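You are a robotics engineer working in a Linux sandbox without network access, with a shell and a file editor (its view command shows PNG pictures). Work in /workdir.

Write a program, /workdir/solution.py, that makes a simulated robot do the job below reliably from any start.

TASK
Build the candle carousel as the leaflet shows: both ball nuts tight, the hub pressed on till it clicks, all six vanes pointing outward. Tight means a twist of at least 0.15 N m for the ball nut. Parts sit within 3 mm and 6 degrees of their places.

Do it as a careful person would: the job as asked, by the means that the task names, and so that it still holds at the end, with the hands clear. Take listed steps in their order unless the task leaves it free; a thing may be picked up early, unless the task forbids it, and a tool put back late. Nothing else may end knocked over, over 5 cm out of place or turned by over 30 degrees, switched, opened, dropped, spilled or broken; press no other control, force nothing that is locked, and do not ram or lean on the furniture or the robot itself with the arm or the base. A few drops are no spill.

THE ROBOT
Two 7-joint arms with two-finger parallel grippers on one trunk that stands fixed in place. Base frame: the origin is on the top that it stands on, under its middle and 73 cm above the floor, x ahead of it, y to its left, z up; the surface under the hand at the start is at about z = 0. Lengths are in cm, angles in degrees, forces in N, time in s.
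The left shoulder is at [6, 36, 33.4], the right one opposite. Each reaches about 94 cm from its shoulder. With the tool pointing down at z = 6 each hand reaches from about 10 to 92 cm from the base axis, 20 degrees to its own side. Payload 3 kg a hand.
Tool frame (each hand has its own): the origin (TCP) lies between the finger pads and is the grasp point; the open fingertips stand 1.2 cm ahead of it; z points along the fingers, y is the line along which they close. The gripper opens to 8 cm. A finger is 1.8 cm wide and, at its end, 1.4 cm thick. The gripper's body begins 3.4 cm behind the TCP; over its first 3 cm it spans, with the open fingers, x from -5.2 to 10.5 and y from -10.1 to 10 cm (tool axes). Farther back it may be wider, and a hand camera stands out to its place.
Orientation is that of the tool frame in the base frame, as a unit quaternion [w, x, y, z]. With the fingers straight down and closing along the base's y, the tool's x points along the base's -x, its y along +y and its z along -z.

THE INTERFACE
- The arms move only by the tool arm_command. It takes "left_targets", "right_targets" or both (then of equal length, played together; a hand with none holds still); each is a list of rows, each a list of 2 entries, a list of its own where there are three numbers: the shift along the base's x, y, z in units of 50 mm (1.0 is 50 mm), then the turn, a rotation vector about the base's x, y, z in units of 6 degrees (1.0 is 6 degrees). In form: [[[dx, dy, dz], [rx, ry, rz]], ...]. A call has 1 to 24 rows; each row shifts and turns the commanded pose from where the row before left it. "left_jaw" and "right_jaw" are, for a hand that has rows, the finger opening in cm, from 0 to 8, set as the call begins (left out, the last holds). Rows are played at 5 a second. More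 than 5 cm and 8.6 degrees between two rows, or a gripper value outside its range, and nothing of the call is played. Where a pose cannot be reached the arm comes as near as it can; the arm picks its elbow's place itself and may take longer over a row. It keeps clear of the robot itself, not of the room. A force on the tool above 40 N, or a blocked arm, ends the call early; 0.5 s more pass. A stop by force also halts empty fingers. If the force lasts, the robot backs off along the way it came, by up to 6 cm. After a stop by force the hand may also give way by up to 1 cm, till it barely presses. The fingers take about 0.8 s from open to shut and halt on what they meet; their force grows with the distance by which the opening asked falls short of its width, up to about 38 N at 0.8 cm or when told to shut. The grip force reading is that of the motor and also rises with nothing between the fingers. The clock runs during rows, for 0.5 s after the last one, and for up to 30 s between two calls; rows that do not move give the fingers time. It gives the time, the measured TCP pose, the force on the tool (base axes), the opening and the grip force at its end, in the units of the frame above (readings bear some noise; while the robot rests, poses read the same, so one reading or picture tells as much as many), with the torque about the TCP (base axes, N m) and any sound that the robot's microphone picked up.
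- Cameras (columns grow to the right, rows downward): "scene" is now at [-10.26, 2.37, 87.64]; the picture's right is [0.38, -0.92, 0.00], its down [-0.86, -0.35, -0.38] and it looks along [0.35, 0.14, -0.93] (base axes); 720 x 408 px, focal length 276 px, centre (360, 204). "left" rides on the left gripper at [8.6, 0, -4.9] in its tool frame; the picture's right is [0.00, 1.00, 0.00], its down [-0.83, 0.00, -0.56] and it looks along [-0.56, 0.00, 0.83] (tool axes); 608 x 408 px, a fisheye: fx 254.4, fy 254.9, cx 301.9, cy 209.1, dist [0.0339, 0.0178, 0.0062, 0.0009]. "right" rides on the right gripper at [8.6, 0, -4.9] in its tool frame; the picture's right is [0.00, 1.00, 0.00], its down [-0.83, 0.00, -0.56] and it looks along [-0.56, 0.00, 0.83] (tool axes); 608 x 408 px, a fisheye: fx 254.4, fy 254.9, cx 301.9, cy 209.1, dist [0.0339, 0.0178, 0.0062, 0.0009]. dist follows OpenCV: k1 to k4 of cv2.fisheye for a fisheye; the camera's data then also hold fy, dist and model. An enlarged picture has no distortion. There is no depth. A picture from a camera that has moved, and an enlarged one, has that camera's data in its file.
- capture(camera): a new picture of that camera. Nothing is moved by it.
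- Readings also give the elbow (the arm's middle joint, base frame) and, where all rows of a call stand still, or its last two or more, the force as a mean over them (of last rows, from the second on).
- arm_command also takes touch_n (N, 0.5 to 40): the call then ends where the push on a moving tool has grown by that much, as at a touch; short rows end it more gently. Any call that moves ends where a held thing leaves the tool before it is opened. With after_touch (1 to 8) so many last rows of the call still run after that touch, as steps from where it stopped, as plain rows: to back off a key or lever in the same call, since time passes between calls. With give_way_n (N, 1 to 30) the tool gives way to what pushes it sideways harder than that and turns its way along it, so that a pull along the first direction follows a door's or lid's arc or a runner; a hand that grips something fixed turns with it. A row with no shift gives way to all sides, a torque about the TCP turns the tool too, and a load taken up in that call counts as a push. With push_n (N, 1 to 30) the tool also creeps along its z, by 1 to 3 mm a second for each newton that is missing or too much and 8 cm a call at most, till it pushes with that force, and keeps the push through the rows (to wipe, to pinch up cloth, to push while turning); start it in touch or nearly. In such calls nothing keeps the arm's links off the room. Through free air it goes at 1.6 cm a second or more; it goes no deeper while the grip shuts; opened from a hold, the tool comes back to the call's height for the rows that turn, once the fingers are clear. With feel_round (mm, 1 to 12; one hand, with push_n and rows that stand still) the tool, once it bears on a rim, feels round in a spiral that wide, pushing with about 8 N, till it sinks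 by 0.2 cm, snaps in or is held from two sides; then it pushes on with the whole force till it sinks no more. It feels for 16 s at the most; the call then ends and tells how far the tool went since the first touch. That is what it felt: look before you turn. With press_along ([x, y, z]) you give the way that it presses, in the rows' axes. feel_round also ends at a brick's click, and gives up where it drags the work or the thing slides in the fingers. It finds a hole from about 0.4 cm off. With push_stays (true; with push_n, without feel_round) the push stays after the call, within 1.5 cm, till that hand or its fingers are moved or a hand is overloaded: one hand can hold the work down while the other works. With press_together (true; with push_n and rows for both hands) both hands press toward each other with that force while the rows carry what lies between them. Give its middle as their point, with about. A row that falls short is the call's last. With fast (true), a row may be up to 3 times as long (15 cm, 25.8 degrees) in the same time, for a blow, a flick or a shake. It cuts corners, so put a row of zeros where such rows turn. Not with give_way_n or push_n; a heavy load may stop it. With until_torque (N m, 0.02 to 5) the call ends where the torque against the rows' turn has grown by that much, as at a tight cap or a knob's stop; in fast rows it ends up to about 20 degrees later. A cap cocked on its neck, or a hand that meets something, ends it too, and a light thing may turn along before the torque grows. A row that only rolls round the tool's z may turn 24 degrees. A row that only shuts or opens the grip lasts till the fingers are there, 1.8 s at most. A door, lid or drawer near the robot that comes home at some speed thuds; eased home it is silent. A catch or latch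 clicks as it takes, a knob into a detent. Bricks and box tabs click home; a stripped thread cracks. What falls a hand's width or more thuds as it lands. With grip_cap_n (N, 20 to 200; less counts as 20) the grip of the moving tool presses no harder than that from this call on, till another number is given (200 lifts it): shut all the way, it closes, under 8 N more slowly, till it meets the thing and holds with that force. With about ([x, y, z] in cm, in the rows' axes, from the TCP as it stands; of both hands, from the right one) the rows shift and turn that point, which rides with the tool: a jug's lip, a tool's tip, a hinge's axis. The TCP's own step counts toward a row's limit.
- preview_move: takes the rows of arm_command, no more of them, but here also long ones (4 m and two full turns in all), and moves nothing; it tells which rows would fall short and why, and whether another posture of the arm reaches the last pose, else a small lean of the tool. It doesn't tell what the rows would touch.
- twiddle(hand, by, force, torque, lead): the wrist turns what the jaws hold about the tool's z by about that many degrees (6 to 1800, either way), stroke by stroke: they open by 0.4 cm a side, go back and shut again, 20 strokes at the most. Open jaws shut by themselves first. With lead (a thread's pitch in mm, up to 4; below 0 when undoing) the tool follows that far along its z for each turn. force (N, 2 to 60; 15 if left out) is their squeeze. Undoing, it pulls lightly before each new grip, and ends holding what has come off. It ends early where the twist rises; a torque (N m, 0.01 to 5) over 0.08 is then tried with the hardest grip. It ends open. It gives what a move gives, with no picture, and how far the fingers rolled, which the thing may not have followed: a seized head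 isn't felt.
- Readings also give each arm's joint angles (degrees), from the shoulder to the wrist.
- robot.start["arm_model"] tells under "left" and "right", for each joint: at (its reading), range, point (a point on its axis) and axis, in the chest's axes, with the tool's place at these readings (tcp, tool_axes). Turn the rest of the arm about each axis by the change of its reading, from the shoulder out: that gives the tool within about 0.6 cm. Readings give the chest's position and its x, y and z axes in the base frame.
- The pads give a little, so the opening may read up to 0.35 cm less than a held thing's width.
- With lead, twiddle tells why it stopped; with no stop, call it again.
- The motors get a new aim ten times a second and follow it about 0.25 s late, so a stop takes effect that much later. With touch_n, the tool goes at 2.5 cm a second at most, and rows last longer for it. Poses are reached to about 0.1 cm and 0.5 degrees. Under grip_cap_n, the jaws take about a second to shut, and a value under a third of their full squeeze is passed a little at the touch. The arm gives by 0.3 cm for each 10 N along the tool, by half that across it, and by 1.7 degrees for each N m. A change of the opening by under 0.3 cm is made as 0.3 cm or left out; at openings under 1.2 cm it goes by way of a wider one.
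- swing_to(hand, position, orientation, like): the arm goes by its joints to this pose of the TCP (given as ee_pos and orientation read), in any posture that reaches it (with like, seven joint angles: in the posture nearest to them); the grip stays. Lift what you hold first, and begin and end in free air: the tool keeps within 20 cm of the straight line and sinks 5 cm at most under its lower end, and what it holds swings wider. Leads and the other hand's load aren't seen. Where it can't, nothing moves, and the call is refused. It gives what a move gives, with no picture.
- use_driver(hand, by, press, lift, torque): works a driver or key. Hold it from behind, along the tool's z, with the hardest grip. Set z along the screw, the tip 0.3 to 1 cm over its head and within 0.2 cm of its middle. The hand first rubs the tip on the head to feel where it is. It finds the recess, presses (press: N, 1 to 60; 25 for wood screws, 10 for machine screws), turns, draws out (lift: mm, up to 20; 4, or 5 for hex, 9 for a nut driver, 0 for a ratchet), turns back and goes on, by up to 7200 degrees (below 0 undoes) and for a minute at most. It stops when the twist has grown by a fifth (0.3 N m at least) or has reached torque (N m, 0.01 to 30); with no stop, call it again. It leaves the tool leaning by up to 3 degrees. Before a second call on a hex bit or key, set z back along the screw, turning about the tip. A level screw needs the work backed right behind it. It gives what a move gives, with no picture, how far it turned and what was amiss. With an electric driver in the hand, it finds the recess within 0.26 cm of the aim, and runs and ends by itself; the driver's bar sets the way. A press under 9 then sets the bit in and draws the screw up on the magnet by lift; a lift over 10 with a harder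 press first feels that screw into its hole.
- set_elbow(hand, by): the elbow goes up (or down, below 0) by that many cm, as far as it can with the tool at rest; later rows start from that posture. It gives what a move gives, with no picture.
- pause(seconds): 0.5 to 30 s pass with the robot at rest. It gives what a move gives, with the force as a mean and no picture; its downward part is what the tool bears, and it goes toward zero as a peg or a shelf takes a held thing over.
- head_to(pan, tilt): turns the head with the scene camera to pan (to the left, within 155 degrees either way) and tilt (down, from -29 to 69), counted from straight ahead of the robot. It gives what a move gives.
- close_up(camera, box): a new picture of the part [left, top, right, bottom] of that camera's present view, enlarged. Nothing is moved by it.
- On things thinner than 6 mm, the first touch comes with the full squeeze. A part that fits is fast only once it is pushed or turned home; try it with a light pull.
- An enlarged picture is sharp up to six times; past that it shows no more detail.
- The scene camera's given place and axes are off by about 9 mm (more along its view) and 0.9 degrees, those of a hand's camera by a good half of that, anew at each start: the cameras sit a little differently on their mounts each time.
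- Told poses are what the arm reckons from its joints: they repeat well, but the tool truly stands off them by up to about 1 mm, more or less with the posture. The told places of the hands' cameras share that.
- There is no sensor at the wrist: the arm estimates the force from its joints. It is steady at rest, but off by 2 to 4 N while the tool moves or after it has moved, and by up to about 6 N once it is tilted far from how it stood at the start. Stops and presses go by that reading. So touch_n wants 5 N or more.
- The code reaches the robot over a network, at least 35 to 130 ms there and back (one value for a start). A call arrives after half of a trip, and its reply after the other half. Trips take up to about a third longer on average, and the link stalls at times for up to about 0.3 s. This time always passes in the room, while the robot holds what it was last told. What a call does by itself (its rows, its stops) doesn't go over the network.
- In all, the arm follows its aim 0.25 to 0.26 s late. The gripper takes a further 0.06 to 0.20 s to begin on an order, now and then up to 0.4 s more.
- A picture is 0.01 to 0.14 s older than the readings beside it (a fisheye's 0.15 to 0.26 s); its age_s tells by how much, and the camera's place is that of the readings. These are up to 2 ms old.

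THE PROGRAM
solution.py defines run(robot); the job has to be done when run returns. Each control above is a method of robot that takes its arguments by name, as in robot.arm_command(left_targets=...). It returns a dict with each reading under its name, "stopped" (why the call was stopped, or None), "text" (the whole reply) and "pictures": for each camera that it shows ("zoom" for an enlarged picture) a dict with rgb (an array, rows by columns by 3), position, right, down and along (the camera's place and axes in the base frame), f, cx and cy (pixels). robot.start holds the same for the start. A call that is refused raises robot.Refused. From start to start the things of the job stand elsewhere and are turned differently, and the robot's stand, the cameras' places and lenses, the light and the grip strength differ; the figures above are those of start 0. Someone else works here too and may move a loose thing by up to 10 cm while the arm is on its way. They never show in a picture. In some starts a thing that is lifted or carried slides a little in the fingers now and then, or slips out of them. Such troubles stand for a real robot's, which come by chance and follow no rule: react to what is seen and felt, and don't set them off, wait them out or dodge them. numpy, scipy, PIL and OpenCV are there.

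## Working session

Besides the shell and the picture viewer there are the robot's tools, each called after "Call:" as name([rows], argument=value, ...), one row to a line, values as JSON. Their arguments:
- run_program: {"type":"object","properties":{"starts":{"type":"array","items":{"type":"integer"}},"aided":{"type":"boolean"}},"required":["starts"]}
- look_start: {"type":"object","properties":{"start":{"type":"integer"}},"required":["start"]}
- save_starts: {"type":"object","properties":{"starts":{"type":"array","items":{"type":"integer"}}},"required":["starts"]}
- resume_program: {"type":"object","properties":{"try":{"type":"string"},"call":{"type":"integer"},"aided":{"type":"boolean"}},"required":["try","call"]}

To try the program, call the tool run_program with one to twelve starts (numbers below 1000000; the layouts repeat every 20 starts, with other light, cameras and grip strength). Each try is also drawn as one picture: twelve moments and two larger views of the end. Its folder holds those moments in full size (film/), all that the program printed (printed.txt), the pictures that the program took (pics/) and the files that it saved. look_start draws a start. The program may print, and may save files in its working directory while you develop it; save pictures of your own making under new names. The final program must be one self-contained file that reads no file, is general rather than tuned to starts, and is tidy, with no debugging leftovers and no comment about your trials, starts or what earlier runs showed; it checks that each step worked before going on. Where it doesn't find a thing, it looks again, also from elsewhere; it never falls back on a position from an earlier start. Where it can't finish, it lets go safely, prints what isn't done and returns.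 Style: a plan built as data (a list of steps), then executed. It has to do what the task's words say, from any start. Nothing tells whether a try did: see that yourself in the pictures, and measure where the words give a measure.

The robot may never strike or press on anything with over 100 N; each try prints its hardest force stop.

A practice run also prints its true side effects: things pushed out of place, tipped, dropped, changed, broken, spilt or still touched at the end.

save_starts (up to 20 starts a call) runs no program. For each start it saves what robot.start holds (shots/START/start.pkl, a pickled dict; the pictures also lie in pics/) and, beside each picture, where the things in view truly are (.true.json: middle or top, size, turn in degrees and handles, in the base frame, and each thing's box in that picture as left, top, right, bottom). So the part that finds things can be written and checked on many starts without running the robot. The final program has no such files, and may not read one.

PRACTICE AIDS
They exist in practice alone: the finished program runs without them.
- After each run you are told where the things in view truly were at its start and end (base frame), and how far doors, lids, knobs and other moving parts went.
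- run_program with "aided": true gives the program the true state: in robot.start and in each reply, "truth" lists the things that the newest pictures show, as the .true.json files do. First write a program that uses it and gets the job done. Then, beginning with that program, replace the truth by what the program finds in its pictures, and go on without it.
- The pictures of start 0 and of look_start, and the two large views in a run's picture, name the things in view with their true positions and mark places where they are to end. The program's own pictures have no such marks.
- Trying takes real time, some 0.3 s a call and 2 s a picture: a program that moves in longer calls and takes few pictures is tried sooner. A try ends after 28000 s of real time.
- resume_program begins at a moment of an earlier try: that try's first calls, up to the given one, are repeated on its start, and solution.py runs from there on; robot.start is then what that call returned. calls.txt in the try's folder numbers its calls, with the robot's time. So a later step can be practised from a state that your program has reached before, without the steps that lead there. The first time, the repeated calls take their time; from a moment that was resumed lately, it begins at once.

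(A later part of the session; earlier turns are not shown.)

```bash
cd /workdir; cat src/20_vision.py src/25_find.py
```

```text
# ---------------------------------------------------------------------------- pictures

def camera_axes(picture):
    return Rotation.from_matrix(np.column_stack([picture["right"], picture["down"], picture["along"]])).as_matrix()


class View:
    """A picture with its camera. The camera's pose is the told one, put right by its mounting error."""

    def __init__(self, picture, told, mounting, blinds=()):
        self.told, self.camera = told, told @ mounting
        self.focal = np.array([picture["f"], picture.get("fy", picture["f"])])
        self.dist = picture.get("dist")
        self.centre = np.array([picture["cx"], picture["cy"]]) - 0.5
        self.rgb = picture["rgb"]
        self.size = np.array(self.rgb.shape[1::-1])
        self.blinds = blinds
        self.cache = {}

    @property
    def eye(self):
        return self.camera[:3, 3]

    def project(self, points):
        local = (points - self.eye) @ self.camera[:3, :3]
        if self.dist is None:
            return local[..., :2] / np.maximum(local[..., 2:], 1e-3) * self.focal + self.centre
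        off_axis = norm(local[..., :2]) + 1e-9
        angle = np.arctan2(off_axis, local[..., 2])
        bent = angle * np.polyval([*self.dist[::-1], 1], angle ** 2)
        return local[..., :2] * (bent / off_axis)[..., None] * self.focal + self.centre

    def shows(self, points, border=3):
        """Which points lie in the picture and are not behind the hand."""
        pixels = self.project(points)
        seen = ((pixels > border) & (pixels < self.size - 1 - border)).all(-1)
        if self.dist is not None:
            seen &= norm(pixels - self.centre) < 0.46 * self.size[0]
        for middle, half in self.blinds:
            start = place(inverse(middle), self.eye)
            way = place(inverse(middle), points) - start + 1e-9
            near, far = (-half - 0.1 - start) / way, (half + 0.1 - start) / way
            enter, leave = np.minimum(near, far).max(-1), np.maximum(near, far).min(-1)
            seen &= ~((enter < leave) & (enter < 1) & (leave > 0))
        return seen

    def pixels_per_cm(self, point):
        toward = unit(point - self.eye)
        sideways = unit(np.cross(toward, self.camera[:3, 1]))
        return norm(self.project(point + 0.1 * sideways) - self.project(point)) * 10

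    def sample(self, image, pixels):
        flat = pixels.reshape(-1, 2).astype(np.float32)
        padded = np.zeros((-(-len(flat) // 1000) * 1000, 2), np.float32)
        padded[:len(flat)] = flat
        values = cv2.remap(image, padded.reshape(-1, 1000, 2), None, cv2.INTER_LINEAR,
                           borderMode=cv2.BORDER_REPLICATE)
        return values.reshape(-1, *image.shape[2:])[:len(flat)].reshape(*pixels.shape[:-1], *image.shape[2:])

    def tones(self, blur):
        """Brightness and two colour differences, weighted so that colour edges stand out from shadows."""
        if blur not in self.cache:
            mix = np.array([[0.33, 0.34, 0.33], [1.2, -1.2, 0], [0.6, 0.6, -1.2]], np.float32)
            self.cache[blur] = cv2.GaussianBlur(self.rgb.astype(np.float32) @ mix.T, (0, 0), blur)
        return self.cache[blur]


def outline(view, shape, frame, others=()):
    """The edges of a shape that show in the view, as points and directions in the shape's frame."""
    rows = shape.edges
    toward = place(inverse(frame), view.eye) - rows[:, :3]
    one, other = (np.sum(rows[:, k:k + 3] * toward, 1) > 0 for k in (6, 9))
    chosen = (one != other) | (one & (rows[:, 12] > 0))
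    points, tangents, toward = rows[chosen, :3], rows[chosen, 3:6], toward[chosen]
    world = place(frame, points)
    rays = points[:, None] + unit(toward)[:, None] * np.r_[0.2:3:0.2, 3:14:0.5][:, None]
    hidden = shape.holds(rays).any(1) | (world[:, 2] < -0.5) | ~view.shows(world)
    for thing in others:
        hidden |= thing.kind.shape.holds(place(inverse(thing.frame) @ frame, rays)).any(1)
    return points[~hidden], tangents[~hidden]


def edge_normals(view, points, tangents):
    pixels = view.project(points)
    along = unit(view.project(points + 0.01 * tangents) - pixels)
    return pixels, along, along[..., ::-1] * (1, -1)


def contrast(step, level):
    """How clearly a step between two tones is an edge, from 0 to 1."""
    strength = norm(step) / (1.5 + 0.03 * level)
    return strength ** 2 / (strength ** 2 + 1.5)


def nearest_edges(view, points, tangents, reach):
    """Where the picture has an edge across each point, within reach pixels; its normal and weight."""
    pixels, along, normals = edge_normals(view, points, tangents)
    steps = np.arange(-reach - 1, reach + 1.01, 0.5)
    strip = pixels[:, None] + steps[:, None] * normals[:, None]
    tones = np.mean([view.sample(view.tones(0.8), strip + k * along[:, None]) for k in (-1.5, 0, 1.5)], 0)
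    change, steps = tones[:, 2:] - tones[:, :-2], steps[1:-1]
    slope = norm(change)
    peaks = (slope[:, 1:-1] >= slope[:, 2:]) & (slope[:, 1:-1] >= slope[:, :-2])
    merit = peaks * slope[:, 1:-1] * np.exp(-(steps[1:-1] / reach) ** 2)
    rows, best = np.arange(len(points)), merit.argmax(1) + 1
    before, at, after = (slope[rows, best + k] for k in (-1, 0, 1))
    offset = steps[best] + np.clip(0.25 * (before - after) / np.minimum(before - 2 * at + after, -1e-6), -0.5, 0.5)
    weights = contrast(change[rows, best], tones[rows, best + 1, 0]) * (merit.max(1) > 0)
    return pixels + offset[:, None] * normals, normals, weights


def edge_score(view, points, tangents, blur):
    """How well the picture's edges follow each of many sets of points, from 0 to 1."""
    pixels, along, normals = edge_normals(view, points, tangents)
    tones = view.tones(blur)
    a, b, c, d = (view.sample(tones, pixels + blur * way) for way in (normals, -normals, along, -along))
    across, lengthwise = norm(a - b) ** 2, norm(c - d) ** 2
    return (contrast((a - b) / 2, a[..., 0]) * np.maximum(across - lengthwise, 0) / (across + lengthwise + 1e-6)).mean(-1)


@dataclass
class Freedom:
    """How a pose may differ from the one expected: shifts and turns about a pivot, with their likely sizes."""
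    pivot: np.ndarray
    spread: np.ndarray
    search: np.ndarray

    def apply(self, change, frame):
        return self.pivot @ pose(change[:3], turn(change[3:])) @ inverse(self.pivot) @ frame


def resting(frame, search, swing=0.0, lift=0.1, lean=0.2):
    """The freedom of a thing that stands about there."""
    return Freedom(pose(frame[:3, 3]), np.array([search, search, lift, lean, lean, swing]),
                   np.array([search, search, lift * (lift > 0.3), 0, 0, swing]))


@dataclass
class Sighting:
    frame: np.ndarray
    match: float


def coarse_search(view, shape, frame, freedom, others):
    """The change of pose, out of a grid within the freedom's search range, that best meets the edges."""
    points, tangents = outline(view, shape, frame, others)
    if len(points) < 12:
        return np.zeros(6)
    every = -(-len(points) // 140)
    local = inverse(freedom.pivot) @ frame
    points, tangents = place(local, points[::every]), tangents[::every] @ local[:3, :3].T
    scale = view.pixels_per_cm(place(freedom.pivot, points.mean(0)))
    lever = np.r_[1, 1, 1, [np.radians(norm(np.cross(axis, points)).mean()) for axis in (X, Y, Z)]]
    spans = freedom.search * lever * scale
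    step = 1.5
    while np.prod(2 * np.ceil(spans / step) + 1) > 2500:
        step *= 1.15
    centres = [np.zeros(6)]
    while True:
        ticks = [np.arange(-n, n + 1) * step / scale / arm for n, arm in zip(np.ceil(spans / step), lever)]
        changes = np.vstack([centre + np.array(list(itertools.product(*ticks))) for centre in centres])
        axes = freedom.pivot[:3, :3] @ turn(changes[:, 3:])
        moved = points @ axes.transpose(0, 2, 1) + place(freedom.pivot, changes[:, :3])[:, None]
        scores = edge_score(view, moved, tangents @ axes.transpose(0, 2, 1), round(max(1.0, 0.6 * step) * 2) / 2)
        scores -= 0.02 * np.sum((changes / np.maximum(freedom.search, 1e-6)) ** 2, 1)
        if step <= 1.5:
            return changes[scores.argmax()]
        centres = changes[np.argsort(-scores)[:6]]
        spans, step = np.minimum(spans, step / 2), step / 2


def fit(views, shape, frame, freedom, others=()):
    """The pose near the expected one in which the shape's edges meet those of the pictures."""
    values = np.r_[coarse_search(views[0], shape, frame, freedom, others), 0.0]
    match = 0.0
    for reach in (5, 4, 3, 2.5, 2):
        now, found = freedom.apply(values[:6], frame), []
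        for view in views:
            points, tangents = outline(view, shape, now, others)
            if len(points) >= 12:
                found.append((view, points, *nearest_edges(view, place(now, points), tangents @ now[:3, :3].T, reach)))
        if not found:
            return Sighting(frame, 0.0)
        middle = found[0][1].mean(0)

        def misses(trial):
            """The last value lets the thing look a little larger or smaller than it is known to be."""
            moved = freedom.apply(trial[:6], frame)
            return np.concatenate([
                np.sum((view.project(place(moved, points + (points - middle) * trial[6] / 100)) - pixels) * normals, 1)
                for view, points, pixels, normals, _ in found])

        weights = np.concatenate([item[-1] for item in found])
        values = settle(misses, values, weights, np.r_[freedom.spread, SIZE_DOUBT], reach / 4)
        match = np.mean(weights * (abs(misses(values)) < 1.2))
    return Sighting(freedom.apply(values[:6], frame), match)


SIZE_DOUBT = 0.3


def settle(misses, values, weights, spread, tolerance):
    """Robust least squares for values that are expected near zero; those with no spread stay zero."""
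    values, free = values.copy(), np.flatnonzero(spread)
    miss = misses(values)
    slopes = np.column_stack([(misses(values + 1e-3 * np.eye(len(values))[k]) - miss) / 1e-3 for k in free])
    step = np.zeros(len(free))
    for _ in range(6):
        trust = weights / (1 + ((miss + slopes @ step) / tolerance) ** 2) * 25 / len(miss) / 0.4 ** 2
        stiffness = slopes.T @ (slopes * trust[:, None]) + np.diag(spread[free] ** -2.0)
        step = -np.linalg.solve(stiffness, slopes.T @ (trust * miss) + values[free] / spread[free] ** 2)
    values[free] += step
    return values



# ---------------------------------------------------------------------------- finding things

GRAIN = 0.25
TABLE = np.stack(np.meshgrid(np.arange(0, 80, GRAIN), np.arange(-58, 64, GRAIN), [0.0], indexing="ij"), -1)[:, :, 0]

# Each colour, relative to the table's grey: its hue, the hue's tolerance, its least and its most strength.
COLOURS = {"brown": (47, 9, 0.36, 2), "pale": (66, 14, 0.2, 0.4), "tan": (59, 7, 0.42, 2), "red": (0, 25, 0.22, 9),
           "green": (130, 35, 0.25, 9), "paper": (50, 40, 0.05, 9)}


def rise(value, low, high):
    return np.clip((value - low) / (high - low), 0, 1)


def tints(view):
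    """Log brightness, and the logs of red over green and green over blue."""
    logs = np.log(cv2.GaussianBlur(view.rgb.astype(np.float32), (0, 0), 0.7) + 8)
    return logs @ np.array([[1 / 3, 1 / 3, 1 / 3], [1, -1, 0], [0, 1, -1]], np.float32).T


def table_grey(view):
    spots = TABLE[50:200:4, 70:400:4].reshape(-1, 3)
    pixels = view.project(spots[view.shows(spots)])
    return np.median(view.sample(tints(view), pixels)[view.sample(view.rgb, pixels).max(1) < 235], 0)[1:]


def likeness(view, colour):
    """How much each pixel is of that colour, from 0 to 1. White counts by how it outshines its surroundings."""
    tint = tints(view)
    a, b = np.moveaxis(tint[..., 1:] - view.grey, -1, 0).astype(np.float32)
    strength = np.hypot(a, b)
    if colour == "white":
        surroundings = cv2.medianBlur((tint[..., 0] * 40).astype(np.uint8), 101) / np.float32(40)
        return rise(tint[..., 0] - surroundings, 0.05, 0.3) * rise(strength, 0.26, 0.16)
    hue, tolerance, least, most = COLOURS[colour]
    off_hue = abs(wrap(np.degrees(np.arctan2(b, a)) - hue))
    return (rise(strength, 0.6 * least, 1.1 * least) * rise(strength, 1.2 * most, 0.95 * most)
            * rise(off_hue, 1.6 * tolerance, 0.8 * tolerance))


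def usable(view, screens):
    """The pixels of a wide view that show the table's things: not the rim, a screen or a glaring patch."""
    mask = np.zeros(view.rgb.shape[:2], np.uint8)
    cv2.circle(mask, tuple(int(v) for v in view.centre), int(0.46 * view.size[0]), 1, -1)
    for middle, half in [*view.blinds, *screens]:
        ticks = [np.linspace(-size, size, 2 + int(size / 2)) for size in half + 0.2]
        grid = view.project(place(middle, np.stack(np.meshgrid(*ticks, indexing="ij"), -1))).astype(np.int32)
        for i, j, k in np.ndindex(*np.subtract(grid.shape[:3], 1)):
            corners = grid[i:i + 2, j:j + 2, k:k + 2].reshape(-1, 2)
            if abs(corners - view.centre).max() < view.size[0]:
                cv2.fillConvexPoly(mask, cv2.convexHull(corners), 0)
    mask[[0, -1]] = 0
    return mask * rise(cv2.medianBlur(view.rgb[..., 1].copy(), 101).astype(np.float32), 250, 190)


class Survey:
    """Wide views of the table, laid flat over each other."""

    def __init__(self, views, screens):
        self.views, self.maps = views, {}
        self.masks = [usable(view, screens) for view in views]
        for view in views:
            view.grey = table_grey(view)

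    def weight(self, view, mask, spots):
        toward = view.eye - spots
        return view.sample(mask, view.project(spots)) * (toward[..., 2] / norm(toward) ** 2 * 40) ** 2

    def best_views(self, point, count=3):
        weights = [self.weight(view, mask, point[None])[0] for view, mask in zip(self.views, self.masks)]
        return [self.views[k] for k in np.argsort(weights)[::-1][:count] if weights[k] > 0.2 * max(weights)]

    def flat(self, colour, height):
        """How much the table's grid, raised to that height, shows that colour."""
        if colour not in self.maps:
            self.maps[colour] = [likeness(view, colour) for view in self.views]
        spots, total, weight = TABLE + Z * height, 0, 0.01
        for view, mask, image in zip(self.views, self.masks, self.maps[colour]):
            share = self.weight(view, mask, spots)
            total, weight = total + share * view.sample(image, view.project(spots)), weight + share
        return (total / weight).astype(np.float32)

    def candidates(self, kind, stance, count):
        """Poses at which the table shows a patch like the part in that stance, the likeliest first."""
        flat = np.mean([self.flat(kind.colour, height) for height in stance.faces], 0)
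        scores = [cv2.filter2D(flat, -1, footprint(kind.shape, upright((0, 0, 0), yaw) @ stance.frame),
                               borderType=cv2.BORDER_CONSTANT) for yaw in stance.yaws]
        best, which = np.max(scores, 0), np.argmax(scores, 0)
        peaks = np.argwhere((best == cv2.dilate(best, np.ones((11, 11)))) & (best > 0.12))
        peaks = sorted(map(tuple, peaks), key=lambda peak: -best[peak])[:count]
        return [(best[peak], upright(TABLE[peak], stance.yaws[which[peak]]) @ stance.frame) for peak in peaks]

    def find(self, kind, count, known):
        """Up to so many things of a kind, apart from the known ones."""
        rated = []
        for stance in kind.stances:
            for score, frame in self.candidates(kind, stance, count + 5):
                views = self.best_views(place(frame, kind.shape.cloud.mean(0)))
                if views and not any(overlap(Thing(kind, frame), thing) for thing in known):
                    swing = 5 if len(stance.yaws) > 1 else kind.repeat / 2
                    sighting = fit(views, kind.shape, frame, resting(frame, 0.6, swing, stance.lift, stance.lean), known)
                    rated.append((score * sighting.match, Thing(kind, sighting.frame)))
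        found = []
        for merit, thing in sorted(rated, key=lambda item: -item[0]):
            if merit > 0.15 and len(found) < count and not any(overlap(thing, other) for other in found):
                found.append(thing)
        return found

    def stands(self, apart_from):
        """Points on the tops of the low wooden racks and holders."""
        patches = cv2.morphologyEx((self.flat("tan", STAND_HEIGHT) > 0.55).astype(np.uint8), cv2.MORPH_OPEN, np.ones((3, 3)))
        points = TABLE[::2, ::2][patches[::2, ::2] > 0] + Z * STAND_HEIGHT
        for thing in apart_from:
            points = points[cKDTree(thing.cloud()[:, :2]).query(points[:, :2])[0] > 0.6]
        return points


STAND_HEIGHT = 1.4


def footprint(shape, frame):
    """A filter for the table's grid: the mean within a shape seen from above, less that in a ring round it."""
    reach = int(norm(place(frame, shape.cloud)[:, :2]).max() / GRAIN) + 6
    inside = np.zeros((2 * reach + 1, 2 * reach + 1), np.uint8)
    for solid in shape.solids:
        cells = place(frame @ solid.frame, solid.surface(1.0))[:, 1::-1] / GRAIN + reach
        cv2.fillConvexPoly(inside, cv2.convexHull(np.round(cells).astype(np.int32)), 1)
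    depth, distance = (cv2.distanceTransform(mask, cv2.DIST_L2, 3) for mask in (inside, 1 - inside))
    within, ring = (depth > 1.2) & (depth < 10), (distance > 0.5) & (distance < 3.5)
    return (within / within.sum() - ring / ring.sum()).astype(np.float32)


def overlap(one, other):
    """Whether the middle of one thing lies in the other, as seen from above."""
    def covers(a, b):
        return norm(a.cloud()[:, :2] - b.cloud()[:, :2].mean(0)).min() < 0.8
    return covers(one, other) or covers(other, one)
```

```bash
cd /workdir; cat src/27_cal.py src/30_kin.py src/40_arm.py
```

```text
def mounting_error(views, foot):
    """How a hand camera sits off its told place, and the foot's pose, from views of the foot all round."""
    for search, lift, lean in ((2.0, 1.0, 0.6), (0.3, 0.3, 0.3)):
        seen = []
        for view in views:
            sighting = fit([view], FOOT.shape, foot, resting(foot, search, 2 * search, lift, lean))
            if sighting.match > 0.3:
                points = outline(view, FOOT.shape, sighting.frame)[0]
                seen.append((view, points, view.project(place(sighting.frame, points))))
        if len(seen) < 3:
            raise Failed("the foot did not show clearly enough to check the camera")
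        freedom = resting(foot, 2.0, 5.0, 0.15, 0.1)

        def misses(values):
            frame = freedom.apply(values[6:], foot)
            for view in views:
                view.camera = view.told @ pose(values[:3], turn(values[3:6]))
            return np.concatenate([(view.project(place(frame, points)) - pixels).ravel() for view, points, pixels in seen])

        values = np.zeros(12)
        for tolerance in (50, 10, 3):
            values = settle(misses, values, 1.0, np.r_[0.5, 0.5, 1, 0.6, 0.6, 0.6, freedom.spread], tolerance)
        misses(values)
        foot = freedom.apply(values[6:], foot)
    return pose(values[:3], turn(values[3:6])), foot

# ---------------------------------------------------------------------------- kinematics

class Chain:
    """The joints of one arm. All methods work on many postures at once."""

    def __init__(self, model, chest):
        self.at = np.array(model["at"], float)
        self.low, self.high = np.array(model["range"], float).T
        self.points = place(chest, model["point"])
        self.axes = unit(np.array(model["axis"]) @ chest[:3, :3].T)
        self.tool = chest @ pose(model["tcp"], Rotation.from_matrix(np.array(model["tool_axes"]).T).as_matrix())
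        self.shoulder = self.points[0]

    def forward(self, joints):
        """The tool's poses, and a point on each joint's axis with that axis."""
        joints = np.atleast_2d(joints)
        axes, origin = np.tile(np.eye(3), (len(joints), 1, 1)), np.zeros((len(joints), 3))
        points, directions = [], []
        for point, axis, angle in zip(self.points, self.axes, (joints - self.at).T):
            points.append(axes @ point + origin)
            directions.append(axes @ axis)
            axes = axes @ turn(angle[:, None] * axis)
            origin = points[-1] - axes @ point
        tools = np.tile(np.eye(4), (len(joints), 1, 1))
        tools[:, :3, :3] = axes @ self.tool[:3, :3]
        tools[:, :3, 3] = axes @ self.tool[:3, 3] + origin
        return tools, np.stack(points, 1), np.stack(directions, 1)

    def solve(self, tools, seeds, rounds=40):
        """Postures near the seeds that reach the poses, kept off the joints' ends; and which do reach."""
        joints = np.array(np.broadcast_to(seeds, (len(tools), 7)), float)
        for done in range(rounds + 1):
            now, points, axes = self.forward(joints)
            miss = np.concatenate([
                (tools[:, :3, 3] - now[:, :3, 3]) / 30,
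                np.radians(turn_vector(tools[:, :3, :3] @ now[:, :3, :3].transpose(0, 2, 1)))], 1)
            if done == rounds:
                return joints, norm(miss) < 0.004
            rates = np.concatenate([np.cross(axes, now[:, None, :3, 3] - points) / 30, axes], 2)
            back = rates @ np.linalg.inv(rates.transpose(0, 2, 1) @ rates + 1e-4 * np.eye(6))
            ease = 0.3 * (np.clip(joints, self.low + JOINT_EASE, self.high - JOINT_EASE) - joints)
            ease = ease * (done < rounds - 4)
            ease -= np.einsum("nij,nkj,nk->ni", back, rates, ease)
            step = np.degrees(np.einsum("nij,nj->ni", back, miss)) + ease
            step *= np.minimum(1, 20 / (abs(step).max(1, keepdims=True) + 1e-9))
            joints = np.clip(joints + step, self.low + 1, self.high - 1)

    def room(self, joints):
        """How far the postures are from the joints' ends, as a share of the ease wanted."""
        return (np.minimum(joints - self.low, self.high - joints) / JOINT_EASE).min(-1)


JOINT_EASE = np.array([15, 15, 15, 10, 15, 12, 15], float)


# ---------------------------------------------------------------------------- room to move

CORNERS = np.array(list(itertools.product((-1, 1), repeat=3)))
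FINGER_ALLOWANCE = 0.6


class Space:
    """What one arm has to keep clear of: points on things, a floor, bounds, and the rest of the robot."""

    def __init__(self, points, floor, bounds, limbs, base):
        self.points = np.asarray(points, np.float32).reshape(-1, 3)
        self.floor, self.bounds, self.limbs, self.base = floor, bounds, limbs, base

    def box_gaps(self, tools, boxes, points, level=None):
        """For each tool pose, the least distance from boxes riding on the tool to the points or the floor.
        Where a level is given for each pose, what lies under it does not count."""
        gaps = np.full(len(tools), 3.0)
        for middle, half in boxes:
            frames = tools @ middle
            if level is None:
                gaps = np.minimum(gaps, frames[:, 2, 3] - abs(frames[:, 2, :3]) @ half - self.floor)
            reach = abs(frames[:, :3, :3]) @ half + 3
            low, high = (frames[:, :3, 3] - reach).min(0), (frames[:, :3, 3] + reach).max(0)
            near = points[((points > low) & (points < high)).all(1)]
            if len(near):
                local = (near - frames[:, None, :3, 3].astype(np.float32)) @ frames[:, :3, :3].astype(np.float32)
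                out = abs(local) - half.astype(np.float32)
                distance = np.sqrt((np.maximum(out, 0) ** 2).sum(-1)) + np.minimum(out.max(-1), 0)
                if level is not None:
                    distance[near[:, 2] < level[:, None]] = 3
                gaps = np.minimum(gaps, distance.min(1))
        return gaps

    def hand_gaps(self, tools, opening, load=(), at_work=False):
        """The hand's room at each tool pose. Fingers are meant to come closer than its body, and at work
        their tips go down to just over whatever they work on."""
        fingers, body = hand_shape(opening)
        tips = place(fingers[0].frame, fingers[0].corners)
        gaps = []
        for some in np.array_split(tools, -(-len(tools) // 24)):
            level = some[:, 2, 3] + (some[:, 2, :3] @ tips.T).min(1) - 0.05 if at_work else None
            gaps.append(np.minimum.reduce([
                self.box_gaps(some, boxes_of(fingers), self.points, level) + FINGER_ALLOWANCE,
                self.box_gaps(some, boxes_of(body) + list(load), self.points),
                self.box_gaps(some, boxes_of(body[:3]), self.base) + FINGER_ALLOWANCE]))
        corners = np.vstack([place(middle, CORNERS * half) for middle, half in boxes_of(body)])
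        corners = corners @ tools[:, :3, :3].transpose(0, 2, 1) + tools[:, None, :3, 3]
        return np.minimum(np.concatenate(gaps), self.ball_gaps(corners, 0, False))

    def ball_gaps(self, centres, radii, with_things=True):
        gaps = np.minimum(centres - self.bounds[0], self.bounds[1] - centres)[..., :2].min(-1)
        gaps = np.minimum(gaps, (norm(centres[..., None, :] - self.limbs[0]) - self.limbs[1]).min(-1))
        if with_things:
            gaps = np.minimum(gaps, centres[..., 2] - self.floor)
            if len(self.points):
                gaps = np.minimum(gaps, cKDTree(self.points).query(centres, distance_upper_bound=12)[0])
        return (gaps - radii).min(-1)


def limb_balls(chain, joints):
    """Balls that enclose an arm from the shoulder to the wrist, in each posture: (centres, radii)."""
    tools, points, axes = chain.forward(joints)
    elbow, wrist = points[:, 3], points[:, 4]
    knuckle = tools[:, :3, 3] - 20.7 * tools[:, :3, 2]
    balls = [(points[:, 0] + (points[:, 2] - points[:, 0]) * share, 8) for share in (0.3, 0.55, 0.8)]
    balls += [(elbow + axes[:, 3] * side, 7.5) for side in (-5, 5)]
    balls += [(elbow + (wrist - elbow) * share, 8.5) for share in (0.25, 0.45, 0.65, 0.8)]
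    balls += [(wrist + axes[:, 5] * side, 5.8) for side in (-8, 0, 8)]
    balls += [(knuckle + tools[:, :3, 2] * side, 5) for side in (-4, 2)]
    return np.stack([centre for centre, _ in balls], 1), np.array([radius for _, radius in balls], float)


def column(xy, radius, height):
    return place(pose((*xy, 0)), Turned([(radius, 0), (radius, height)]).surface(1.2))


# ---------------------------------------------------------------------------- the arms

class Arm:
    def __init__(self, cell, side):
        start = cell.robot.start
        self.cell, self.robot, self.side = cell, cell.robot, side
        self.chain = Chain(start["arm_model"][side], pose(start["chest position"], np.array(start["chest axes"]).T))
        self.outward = np.sign(self.chain.shoulder[1])
        self.lens = start["pictures"][side]
        self.mount = inverse(self.tool) @ pose(self.lens["position"], camera_axes(self.lens))
        self.mounting = np.eye(4)
        self.held, self.grip = None, None

    # readings

    @property
    def tool(self):
        w, x, y, z = self.cell.reading[self.side + "_orientation"]
        return pose(self.cell.reading[self.side + "_ee_pos"], Rotation.from_quat([x, y, z, w]).as_matrix())

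    @property
    def joints(self):
        return np.array(self.cell.reading[self.side + "_joint angles"], float)

    @property
    def gap(self):
        return self.cell.reading[self.side + "_finger_gap"]

    @property
    def force(self):
        return np.array(self.cell.reading[self.side + "_wrist_force"], float)

    # pictures

    def view_of(self, picture):
        """The camera's place is reckoned from the tool's, so that the two agree in every posture."""
        axes = camera_axes(picture)
        told = pose(self.tool[:3, 3] - axes @ inverse(self.mount)[:3, 3], axes)
        fingers, body = hand_shape(self.gap)
        return View(picture, told, self.mounting, boxes_of(fingers + body[:1], self.tool))

    def look(self, points=None):
        """A picture, enlarged to the given points where they lie close enough together."""
        if points is not None:
            wide = View(self.lens, self.tool @ self.mount, self.mounting)
            pixels = wide.project(points)
            middle = (pixels.min(0) + pixels.max(0)) / 2
            half = np.maximum(np.ptp(pixels, axis=0) / 2 + 8, (100, 80))
            low, high = np.maximum(middle - half, (75, 0)), np.minimum(middle + half, wide.size - (75, 0))
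            if (high - low).min() > 40 and (high - low).max() < 380:
                box = [int(v) for v in (*low, *high)]
                return self.view_of(self.robot.close_up(camera=self.side, box=box)["pictures"]["zoom"])
        return self.view_of(self.robot.capture(camera=self.side)["pictures"][self.side])

    def aimed(self, point, yaw, tilt, distance):
        """The tool's pose from which the camera looks straight at the point."""
        camera = pose(axes=tool_axes(yaw, tilt)) @ self.mount
        return pose(point - camera[:3, 2] * distance - camera[:3, 3], tool_axes(yaw, tilt))

    # straight moves

    def rows_to(self, goal, step=3.0, swivel=6.0):
        shift = goal[:3, 3] - self.tool[:3, 3]
        swing = turn_vector(goal[:3, :3] @ self.tool[:3, :3].T)
        count = max(1, int(np.ceil(max(norm(shift) / step, norm(swing) / swivel))))
        return [[(shift / count / 5).tolist(), (swing / count / 6).tolist()]] * count

    def play(self, rows, jaw=None, **options):
        """Plays rows; tells why the arm was stopped, if it was."""
        if jaw is not None:
            options[self.side + "_jaw"] = float(np.clip(jaw, 0, 8))
        for first in range(0, len(rows), 24):
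            reply = self.cell.call("arm_command", **{self.side + "_targets": rows[first:first + 24]}, **options)
            if reply["stopped"]:
                return reply["stopped"]
        return None

    def move(self, goal, step=3.0, rest=0, **options):
        return self.play(self.rows_to(goal, step) + [STILL] * rest, **options)

    def move_exactly(self, goal, within=0.05):
        """Moves a short way through free air and works off what the joints' friction leaves over."""
        for share in (1.0, 0.7, 0.6):
            miss = goal[:3, 3] - self.tool[:3, 3]
            if norm(miss * (1, 1, 0.5)) < within and norm(turn_vector(goal[:3, :3] @ self.tool[:3, :3].T)) < 0.3:
                return
            if self.move(between(self.tool, goal, share), 1.0, rest=2):
                raise Failed("the hand met something")
        if norm(goal[:3, 3] - self.tool[:3, 3]) > 0.3:
            raise Failed("the arm fell short")

    def can_reach(self, *goals):
        rows, now = [], self.tool
        for goal in goals:
            rows.append([((goal[:3, 3] - now[:3, 3]) / 5).tolist(), (turn_vector(goal[:3, :3] @ now[:3, :3].T) / 6).tolist()])
            now = goal
        return "fall short" not in self.robot.preview_move(**{self.side + "_targets": rows})["text"]

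    def rise_to(self, height):
        """Goes straight up, as far toward that height as the arm's posture lets it."""
        for share in (1.0, 0.6, 0.3):
            goal = shifted(self.tool, Z * (height - self.tool[2, 3]) * share)
            if goal[2, 3] > self.tool[2, 3] + 1 and self.can_reach(goal):
                self.move(goal, 2.0)
                return

    def set_jaw(self, opening, **options):
        self.play([STILL] * 2, jaw=opening, **options)

    # moves by the joints

    def load(self):
        return boxes_of(self.held.kind.shape.solids, self.grip) if self.held else []

    def gaps(self, space, joints, opening=None, load=None):
        tools = self.chain.forward(joints)[0]
        hand = space.hand_gaps(tools, self.gap if opening is None else opening, self.load() if load is None else load)
        return np.minimum(hand, space.ball_gaps(*limb_balls(self.chain, joints)))

    def postures(self, tools):
        """For each pose, first guesses with the wrist turned several ways, solved: (index, joints)."""
        way = tools[:, :3, 3] - 15 * tools[:, :3, 2] - self.chain.shoulder
        swing = np.degrees(np.arctan2(way[:, 1], way[:, 0])) * self.chain.axes[0, 2]
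        yaw = np.degrees(np.arctan2(-tools[:, 0, 1], tools[:, 1, 1])) * self.chain.axes[0, 2]
        seeds, index = [], []
        for k in range(len(tools)):
            near = norm(way[k, :2]) < 36
            for wrist in (0, -70, 70, -125, 125) if near else (0, -30, 30):
                bend = (5, 160, 0) if near and tools[k, 2, 3] < 18 else (0, 130, 45)
                seeds.append([swing[k], bend[0], 0, bend[1], wrist, bend[2], wrap(swing[k] - yaw[k] + wrist + 45) - 45])
                index.append(k)
        joints, reached = self.chain.solve(tools[index], np.array(seeds))
        return np.array(index)[reached], joints[reached]

    def route(self, goal):
        """Postures that lead to the goal posture along clear straight lines between the joints."""
        space, start = self.cell.space(self), self.joints
        ends = np.array([start, goal])
        end_tools, end_gaps = self.chain.forward(ends)[0], self.gaps(space, ends)

        def is_clear(a, b):
            sweep = abs(b - a) @ (0.9, 0.9, 0.6, 0.8, 0.45, 0.45, 0.2)
            path = a + np.linspace(0, 1, int(sweep / 3) + 3)[:, None] * (b - a)
            tools = self.chain.forward(path)[0]
            tips = tools[:, :3, 3]
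            chord = tips[0] + np.linspace(0, 1, len(tips))[:, None] * (tips[-1] - tips[0])
            if norm(tips - chord).max() > 14 or tips[:, 2].min() < tips[[0, -1], 2].min() - 3.5:
                return False
            from_ends = norm(tips[:, None] - end_tools[:, :3, 3]) + 0.1 * angle_between(tools[:, None, :3, 0], end_tools[:, :3, 0])
            wanted = np.minimum(TRAVEL_ROOM, (np.minimum(end_gaps, TRAVEL_ROOM) - 0.4 + 0.15 * from_ends).min(1))
            return all((self.gaps(space, path[k::3]) >= wanted[k::3]).all() for k in (1, 0, 2))

        if is_clear(start, goal):
            return [goal]
        random = np.random.default_rng(0)
        nodes, verdicts = list(ends), {(0, 1): False}
        for attempt in range(6):
            tools, seeds = [], []
            for k in range(40 if attempt else 10):
                share = (0, 1, random.uniform())[k % (3 if attempt else 2)]
                tool = between(end_tools[0], end_tools[1], share)
                away = unit((tool[:3, 3] - self.chain.shoulder) * (X + Y))
                rise = random.uniform(2, max(10, 42 - tool[2, 3])) if attempt else 6.5 * (k // 2 + 1)
                sideways = (away * random.uniform(0, 1) + random.normal(0, 0.4, 3) * (X + Y)) * 5 * attempt
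                tools.append(shifted(tool, Z * rise + sideways))
                seeds.append(start + share * (goal - start) + random.normal(0, 6 * attempt, 7))
            joints = self.chain.solve(np.array(tools), np.array(seeds), 12)[0]
            nodes += list(joints[self.gaps(space, joints) > np.clip(end_gaps.min(), 1, TRAVEL_ROOM)])
            costs = abs(np.array(nodes)[:, None] - np.array(nodes)).max(-1) + 25
            for _ in range(80):
                setbacks = np.zeros(len(nodes))
                for (a, b), clear in verdicts.items():
                    costs[a, b] = costs[b, a] = costs[a, b] if clear else 0
                    setbacks[[a, b]] += 0 if clear else 8
                setbacks[:2] = 0
                previous = dijkstra(costs + (costs > 0) * setbacks, indices=0, return_predecessors=True)[1]
                if previous[1] < 0:
                    break
                way = [1]
                while way[0] != 0:
                    way.insert(0, previous[way[0]])
                for a, b in zip(way, way[1:]):
                    if (a, b) not in verdicts:
                        verdicts[a, b] = is_clear(nodes[a], nodes[b])
                    if not verdicts[a, b]:
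                        break
                else:
                    return [nodes[k] for k in way[1:]]
        raise Failed("there is no clear way for the arm")

    def travel(self, goal, tool=None):
        """Goes to a posture by the joints, in short swings, and comes to rest there."""
        stations, now = [], self.joints
        for via in self.route(goal):
            count = int(np.ceil((abs(via - now) / (70, 50, 70, 50, 70, 60, 120)).max()))
            stations += [now + (via - now) * (k + 1) / count for k in range(count)]
            now = via
        for joints in stations:
            target = tool if tool is not None and joints is stations[-1] else self.chain.forward(joints)[0][0]
            x, y, z, w = Rotation.from_matrix(target[:3, :3]).as_quat().tolist()
            reply = self.cell.call("swing_to", hand=self.side, position=target[:3, 3].tolist(),
                                   orientation=[w, x, y, z], like=joints.tolist())
            if reply["stopped"]:
                raise Failed("the arm met something on its way")
        self.cell.call("pause", seconds=0.5)

    def go(self, *tools):
        """Travels to the first of these poses that the arm reaches with room to spare."""
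        space = self.cell.space(self)
        for tool in tools:
            joints = self.postures(tool[None])[1]
            if len(joints):
                merit = np.minimum(self.chain.room(joints), 1) - abs(joints - self.joints).max(1) / 300
                merit -= abs(joints[:, 4]) / 200 + 10 * (self.gaps(space, joints) < TRAVEL_ROOM)
                if merit.max() > -5:
                    return self.travel(joints[merit.argmax()], tool)
        raise Failed("the arm finds no free place there")

    def park(self):
        place_ = self.chain.shoulder * (X + Y) + (33, 3 * self.outward, 54)
        if norm(self.tool[:3, 3] - place_) > 3:
            self.go(pose(place_, tool_axes(0)))


STILL = [[0.0, 0.0, 0.0], [0.0, 0.0, 0.0]]
TRAVEL_ROOM = 2.2
```

```bash
cd /workdir; cat src/50_cell.py src/60_work.py src/70_plan.py
```

```text
# ---------------------------------------------------------------------------- the work place

UNSEEN_HEIGHT = 28.0
KIT = (FOOT, TURNTABLE, TREE, HUB, BEAM, VANE, PILLAR, TEALIGHT, NUT)


class Cell:
    """The robot with what it knows of the table."""

    def __init__(self, robot):
        self.robot, self.reading = robot, robot.start
        self.things, self.stands, self.floor = [], np.zeros((0, 3)), UNSEEN_HEIGHT
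        self.bounds = np.array([(-35.0, -62.0, 0.0), (80.0, 62.0, 0.0)])
        self.left, self.right = self.arms = Arm(self, "left"), Arm(self, "right")

    def call(self, name, **arguments):
        try:
            self.reading = getattr(self.robot, name)(**arguments)
        except self.robot.Refused as refusal:
            raise Failed(f"{name} was refused: {refusal}") from refusal
        return self.reading

    def other(self, arm):
        return self.left if arm is self.right else self.right

    def all(self, kind):
        return [thing for thing in self.things if thing.kind is kind]

    def loose(self, kind):
        return [thing for thing in self.all(kind) if thing.carrier is None]

    def relocate(self, thing, frame):
        """Notes a thing's new pose; what it carries goes along."""
        for rider in self.things:
            if rider.carrier is thing:
                self.relocate(rider, frame @ inverse(thing.frame) @ rider.frame)
        thing.frame = frame

    def space(self, arm, without=(), parked=False):
        other = self.other(arm)
        things = [t for t in self.things if t not in without and t is not arm.held]
        points = [t.cloud() for t in things] + [column((0, 0), 6.5, 14), column(other.chain.shoulder[:2], 10, 40)]
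        centres, radii = limb_balls(other.chain, other.joints)
        hand = place(other.tool, [(0, 0, -3), (0, -6, -7), (0, 6, -7), (6, 0, -7)])
        mast = spaced((-4, 0, 10), (-10, 0, 95), 6)
        limbs = [(mast, np.full(len(mast), 6.0))]
        if not parked:
            limbs += [(centres[0], radii + 2), (hand, np.full(len(hand), 8.0))]
        limbs = np.vstack([c for c, _ in limbs]), np.concatenate([r for _, r in limbs])
        return Space(np.vstack(points + [self.stands]), self.floor, self.bounds, limbs,
                     column(arm.chain.shoulder[:2], 9.0, 40).astype(np.float32))

    # looking about

    def survey_of(self, views):
        screens = [(pose(arm.chain.shoulder * (X + Y) + Z * 20), np.array([9.0, 9, 20])) for arm in self.arms]
        screens += [(pose(Z * 10), np.array([5.0, 5, 10]))]
        screens += [(thing.frame @ LEAFLET_FACE[0], LEAFLET_FACE[1]) for thing in self.all(LEAFLET)]
        return Survey(views, screens)

    def overview(self, arm, x, y, yaw=0.0):
        """A wide picture from high over a place."""
        self.other(arm).park()
        arm.go(*[arm.aimed(np.array([x + ahead, y, 0]), yaw, tilt, distance)
                 for ahead in (0, 6, 12) for distance in (44, 50) for tilt in (-25, -10)])
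        return arm.look()

    def calibrate(self, arm, foot):
        """Looks at the foot from several sides to learn how the hand's camera sits. Gives the wide views."""
        close, wide = [], []
        rim = np.vstack([around(11.5, 3) * 11.5, around(9, 3) * 9 + Z * 15])
        for yaw, tilt in ((-90, 5), (-80, -28), (0, -15), (70, -25), (35, 5), (-40, 0)):
            if len(close) < 4:
                try:
                    arm.go(*[arm.aimed(foot.position + Z * 2, yaw * arm.outward, tilt, d) for d in range(36, 54, 4)])
                except Failed:
                    continue
                close.append(arm.look(place(foot.frame, rim)))
                if yaw:
                    wide.append(arm.look())
        arm.mounting, foot.frame = mounting_error(close, foot.frame)
        return wide

    def take_stock(self):
        """Finds the foot, checks both hand cameras on it, then finds the leaflet and all the parts."""
        for arm in self.arms:
            arm.move(shifted(arm.tool, Z * max(0.0, 36 - arm.tool[2, 3])))
        views = []
        for arm, sides in ((self.right, (-20, 0, 20)), (self.left, (36,))):
            own = []
            for y in sides:
                own.append(self.overview(arm, 36, y))
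                self.things = self.things or self.survey_of(own[-1:]).find(FOOT, 1, [])
                if self.things:
                    break
            else:
                raise Failed("the foot was not found")
            own += self.calibrate(arm, self.things[0])
            for view in own:
                view.camera = view.told @ arm.mounting
            views += own
        self.things += self.survey_of(views).find(LEAFLET, 1, self.things)
        survey = self.survey_of(views)
        for kind in KIT[1:]:
            self.things += survey.find(kind, kind.count, self.things)
        self.stands = survey.stands([t for t in self.things if t.kind.colour == "brown"])
        self.floor = 0.0
        if self.missing():
            self.recount(self.right, self.things[0].position)

    def missing(self):
        return [kind for kind in KIT if len(self.all(kind)) < kind.count]

    def recount(self, arm, near):
        """Looks over the table again, about a place and then farther off, till every part is accounted for."""
        arm.rise_to(22)
        x, y = max(near[0], 20), near[1]
        spots = [(x, y, 0), (x, y, -60 * arm.outward), (24, -22, 40), (44, -22, 0), (34, 8, 0), (34, 38, -40)]
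        views = []
        for k, (x, y, yaw) in enumerate(spots):
            arm = arm if k < 2 else self.left if y > 0 else self.right
            try:
                views.append(self.overview(arm, x, y, yaw))
            except Failed:
                continue
            if len(views) > 1:
                survey = self.survey_of(views)
                for thing in [t for t in self.things if t.kind in KIT and t not in (self.left.held, self.right.held)]:
                    self.confirm(thing, survey, near)
                for kind in self.missing():
                    self.things += survey.find(kind, kind.count - len(self.all(kind)), self.things)
                if not self.missing():
                    return

    def confirm(self, thing, survey, near):
        """Forgets a loose thing that no longer shows where it was."""
        views = survey.best_views(thing.cloud().mean(0))
        if views and thing.carrier is None and thing.kind is not FOOT and norm(thing.position - near) < 25:
            others = [other for other in self.things if other is not thing]
            sighting = fit(views, thing.kind.shape, thing.frame, resting(thing.frame, 0.4), others)
            if sighting.match < 0.4:
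                self.things.remove(thing)


# ---------------------------------------------------------------------------- choosing how to do a step

@dataclass(eq=False)
class Grasp:
    """Ways to hold a part: the pads meet it at a point of its own frame, so far ahead of the TCP."""
    point: tuple
    width: float
    depth: float
    tilt: float = 0.0
    yaws: tuple = tuple(range(0, 360, 15))
    cost: float = 0.0
    play: float = 1.4

    @property
    def opening(self):
        return self.width + self.play

    def tool(self, yaw):
        axes = tool_axes(yaw, self.tilt)
        return pose(self.point - axes[:, 2] * self.depth, axes)


@dataclass(eq=False)
class Step:
    """Puts one part in one of its free seats, which are poses in the carrier's frame.
    The part goes down by `entry` from where it first meets its seat until it is home."""
    text: str
    kind: Kind
    carrier: Kind
    seats: list
    entry: float
    grasps: list


@dataclass(eq=False)
class Station:
    """A pose of the hand at work, with the pose above it that it comes from and the posture there."""
    tool: np.ndarray
    above: np.ndarray
    joints: np.ndarray
    cost: float


@dataclass(eq=False)
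class Way:
    arm: "Arm"
    thing: Thing
    grasp: Grasp
    yaw: float
    seat: np.ndarray
    pick: Station
    put: Station
    cost: float


LEAST_ROOM = 0.6


def stations(arm, space, tools, rise, opening, load=()):
    """For each pose the best way to come straight down to it from that much higher, or None."""
    keys = [tuple(np.round(tool[:3], 2).ravel() + 0.0) for tool in tools]
    tools = np.array(list(dict(zip(keys, tools)).values()))
    lifts = np.linspace(0, rise, int(rise / 2) + 2)
    gaps = space.hand_gaps(tools, opening, at_work=True)
    for lift in lifts[1:]:
        fit_ = gaps > LEAST_ROOM
        if fit_.any():
            gaps[fit_] = np.minimum(gaps[fit_], space.hand_gaps(tools[fit_] + pose(Z * lift) - np.eye(4), opening, at_work=True))
    best = {}
    clear = np.flatnonzero(gaps > LEAST_ROOM)
    if len(clear):
        index, low = arm.postures(tools[clear])
        index = clear[index]
    if len(clear) and len(index):
        above = tools[index] + pose(Z * rise) - np.eye(4)
        high, reached = arm.chain.solve(above, low, 20)
        limbs = np.minimum(*[space.ball_gaps(*limb_balls(arm.chain, joints)) for joints in (low, high)])
        room = np.minimum(arm.chain.room(low), arm.chain.room(high))
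        costs = (np.maximum(2 - gaps[index], 0) ** 2 + 3 * np.maximum(1 - room, 0) ** 2 + abs(low[:, 4]) / 120
                 + 0.3 * np.maximum(3 - limbs, 0))
        for k in np.argsort(-costs):
            if reached[k] and limbs[k] > 1 and room[k] > 0.2 and abs(high[k] - low[k]).max() < 25 + 3 * rise:
                best[index[k]] = Station(tools[index[k]], above[k], high[k], costs[k])
    order = {key: k for k, key in enumerate(dict.fromkeys(keys))}
    return [best.get(order[key]) for key in keys]


def seat_turns(kind):
    """The turns about its own axis that leave a part looking the same."""
    return [upright((0, 0, 0), yaw) for yaw in np.arange(0, 360, kind.repeat or 15)]


class Builder:
    def __init__(self, cell):
        self.cell, self.arm, self.shunned = cell, cell.left, []

    def carrier(self, step):
        return self.cell.all(step.carrier)[0]

    def free_seats(self, step):
        carrier = self.carrier(step)
        taken = [thing for thing in self.cell.all(step.kind) if thing.carrier]
        return [seat for seat in step.seats
                if all(norm(thing.position - (carrier.frame @ seat)[:3, 3]) > 0.9 for thing in taken)]

    def ways(self, step, arm, grasp):
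        carrier, found = self.carrier(step), []
        seats = [seat @ spin for seat in self.free_seats(step) for spin in seat_turns(step.kind)]
        holds = [grasp.tool(yaw) for yaw in grasp.yaws]
        rise = max(3.5, step.kind.top - grasp.point[2] + 2.5)
        for thing in self.cell.loose(step.kind):
            space = self.cell.space(arm, [thing], parked=True)
            picks = stations(arm, space, [thing.frame @ hold for hold in holds], rise, grasp.opening)
            found += [(thing, yaw, hold, pick) for yaw, hold, pick in zip(grasp.yaws, holds, picks) if pick]
        pairs = [(*item, seat) for item in found for seat in seats]
        if not pairs:
            return []
        puts = stations(arm, self.cell.space(arm, parked=True), [carrier.frame @ pair[4] @ pair[2] for pair in pairs],
                        step.entry + 2, grasp.width + 0.8)
        return [Way(arm, thing, grasp, yaw, seat, pick, put, grasp.cost + pick.cost + put.cost + 0.4 * (arm is not self.arm)
                    + abs(pick.joints - put.joints).max() / 300)
                for (thing, yaw, _, pick, seat), put in zip(pairs, puts) if put]

    def choose(self, step):
        """The roomiest way to take a loose part to a free seat."""
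        best = None
        for grasp in sorted(step.grasps, key=lambda grasp: grasp.cost):
            for arm in (self.arm, self.cell.other(self.arm)):
                if best is None or best.cost > grasp.cost + 0.4 * (arm is not self.arm) + 0.5:
                    ways = self.ways(step, arm, grasp) + [best] * (best is not None)
                    best = min(ways, key=lambda way: way.cost, default=None)
        if best is None:
            raise Failed(f"no hand can take a {step.kind.name} to its place")
        return best

    # seeing

    def neighbours(self, thing):
        return [other for other in self.cell.things
                if other is not thing and norm(other.position[:2] - thing.position[:2]) < 22 and other.kind is not LEAFLET]

    def locate(self, thing, views, search, at=None):
        """Measures a thing that stands about where it was last seen; `at` is the place on it that matters."""
        stance = thing.kind.stances[0]
        freedom = resting(thing.frame, search, 3 * search * (thing.kind.repeat > 0), max(stance.lift, 0.15), stance.lean)
        if at is not None:
            freedom.pivot = pose(at)
        sighting = fit(views, thing.kind.shape, thing.frame, freedom, self.neighbours(thing))
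        if sighting.match < 0.3:
            raise Failed(f"the {thing.kind.name} is not where it was")
        self.cell.relocate(thing, sighting.frame)

    def check_grip(self, arm, view, grasp, slide):
        """Measures how the held part sits in the fingers."""
        thing = arm.held
        freedom = Freedom(arm.tool @ pose(Z * grasp.depth), np.array([0.15, 0.05, 0.02 + 0.1 * slide, 1, 3, 3 * (thing.kind.repeat > 0)]),
                          np.array([0.3, 0.15, 0.8, 0, 8, 0]) * slide)
        sighting = fit([view], thing.kind.shape, arm.tool @ arm.grip, freedom)
        if sighting.match < 0.3:
            raise Failed(f"the {thing.kind.name} does not sit in the fingers as it should")
        thing.frame, arm.grip = sighting.frame, inverse(arm.tool) @ sighting.frame

    # handling

    def pick(self, way):
        arm, thing, grasp = way.arm, way.thing, way.grasp
        self.cell.other(arm).park()
        self.arm = arm
        arm.set_jaw(grasp.opening)
        arm.travel(way.pick.joints, way.pick.above)
        first = arm.look()
        self.locate(thing, [first], 1.0)
        goal = thing.frame @ grasp.tool(way.yaw)
        rise = way.pick.above[2, 3] - way.pick.tool[2, 3]
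        if not arm.can_reach(shifted(goal, Z * rise), goal):
            raise Failed(f"the arm does not get down to the {thing.kind.name}")
        arm.move(shifted(goal, Z * rise))
        if arm.move(goal, 0.5, rest=2, touch_n=8):
            raise Failed(f"the hand met something on its way to the {thing.kind.name}")
        self.locate(thing, [arm.look(thing.cloud()), first], 0.3)
        arm.move_exactly(thing.frame @ grasp.tool(way.yaw), 0.09)
        arm.set_jaw(0)
        if abs(arm.gap - grasp.width + 0.1) > 0.35:
            raise Failed(f"the fingers missed the {thing.kind.name}")
        arm.held, arm.grip = thing, inverse(arm.tool) @ thing.frame
        arm.grip = shifted(arm.grip, -Y * place(arm.grip, grasp.point)[1])
        if arm.move(shifted(arm.tool, Z * rise), 1.0, rest=1):
            raise Failed(f"the {thing.kind.name} did not come up")
        self.check_grip(arm, arm.look(place(arm.tool @ arm.grip, thing.kind.shape.cloud)), grasp, 1.0)

    def put(self, step, way):
        arm, thing, carrier = way.arm, way.thing, self.carrier(step)

        def tool_at(height):
            return shifted(carrier.frame @ way.seat, Z * height) @ inverse(arm.grip)

        def mouth():
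            return (carrier.frame @ way.seat)[:3, 3] + Z * step.entry

        arm.travel(way.put.joints, way.put.above)
        first = arm.look()
        self.check_grip(arm, first, way.grasp, 1.0)
        self.locate(carrier, [first], 1.0, mouth())
        arm.move(tool_at(step.entry + 0.4), 1.0, rest=2)
        second = arm.look(np.vstack([place(arm.tool @ arm.grip, thing.kind.shape.cloud), mouth() + CORNERS * (3, 3, 0)]))
        self.check_grip(arm, second, way.grasp, 0.2)
        self.locate(carrier, [second, first], 0.3, mouth())
        arm.move_exactly(tool_at(step.entry + 0.25))
        arm.move(tool_at(step.entry - 0.5), 0.1, touch_n=7) or arm.move(tool_at(-0.25), 0.1 if step.entry < 3 else 0.5, touch_n=7)
        thing.frame = arm.tool @ arm.grip
        short = thing.position[2] - mouth()[2] + step.entry
        if short > 0.3:
            raise Failed(f"the {thing.kind.name} stopped {short:.1f} cm short of its seat")
        arm.set_jaw(way.grasp.width + 0.8)
        arm.held, thing.carrier = None, carrier
        arm.move(shifted(arm.tool, Z * max(3.5, step.kind.top - way.grasp.point[2] + 2.5)), 1.5, rest=2)
        self.locate(thing, [arm.look(thing.cloud())], 0.3)

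    def carry_out(self, step):
        for attempt in range(4):
            way = self.choose(step)
            try:
                self.pick(way)
            except Failed as failure:
                print(f"{failure}; looking again")
                if way.arm.held:
                    raise
                self.cell.things.remove(way.thing)
                self.cell.recount(way.arm, way.thing.position)
                continue
            return self.put(step, way)


# ---------------------------------------------------------------------------- the plan

def seats(places, yaw=0.0):
    return [upright(at, yaw) for at in places]


CUP_DEPTH, PIN_DEPTH, SPINDLE_TOP = 0.7, 1.0, 18.0
BEAM_LEVEL = FOOT_TOP + PILLAR.top
RODS = (-ROD_OFFSET, ROD_OFFSET)

SET_TEALIGHT = Step(
    "set a tealight in its recess", TEALIGHT, FOOT, seats((x, y, FOOT_TOP - CUP_DEPTH) for x, y in CUPS), CUP_DEPTH,
    [Grasp((0, 0, 1.4 + abs(tilt) / 150), 3.8, 0.7, tilt, cost=abs(tilt) / 20) for tilt in (0, -15, 15, -30, -45)])
SET_TURNTABLE = Step(
    "stand the turntable's pin in the foot", TURNTABLE, FOOT, seats([(0, 0, FOOT_TOP - PIN_DEPTH)], 90), PIN_DEPTH,
    [Grasp((0, 0, 16.0), 0.6, 0.33, play=2.4)])
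SET_TREE = Step(
    "stand a tree in the turntable", TREE, TURNTABLE,
    seats((x, 0, DISC_TOP - TREE_PEG) for x in (-TREE_OFFSET, TREE_OFFSET)), TREE_PEG,
    [Grasp((0, 0, 2.1), 2.5, 0.4, tilt, cost=cost) for tilt, cost in ((-45, 0), (-35, 0.2), (-55, 0.4))])
SET_PILLAR = Step(
    "slide a pillar over a rod", PILLAR, FOOT, seats((x, 0, FOOT_TOP) for x in RODS), ROD_TOP - FOOT_TOP,
    [Grasp((0, 0, 10.0), 2.58, 0.4, tilt, cost=abs(tilt) / 15) for tilt in (0, -15, 15, -30)])

PLAN = [SET_TEALIGHT] * 4 + [SET_TURNTABLE] + [SET_TREE] * 2 + [SET_PILLAR] * 2
```

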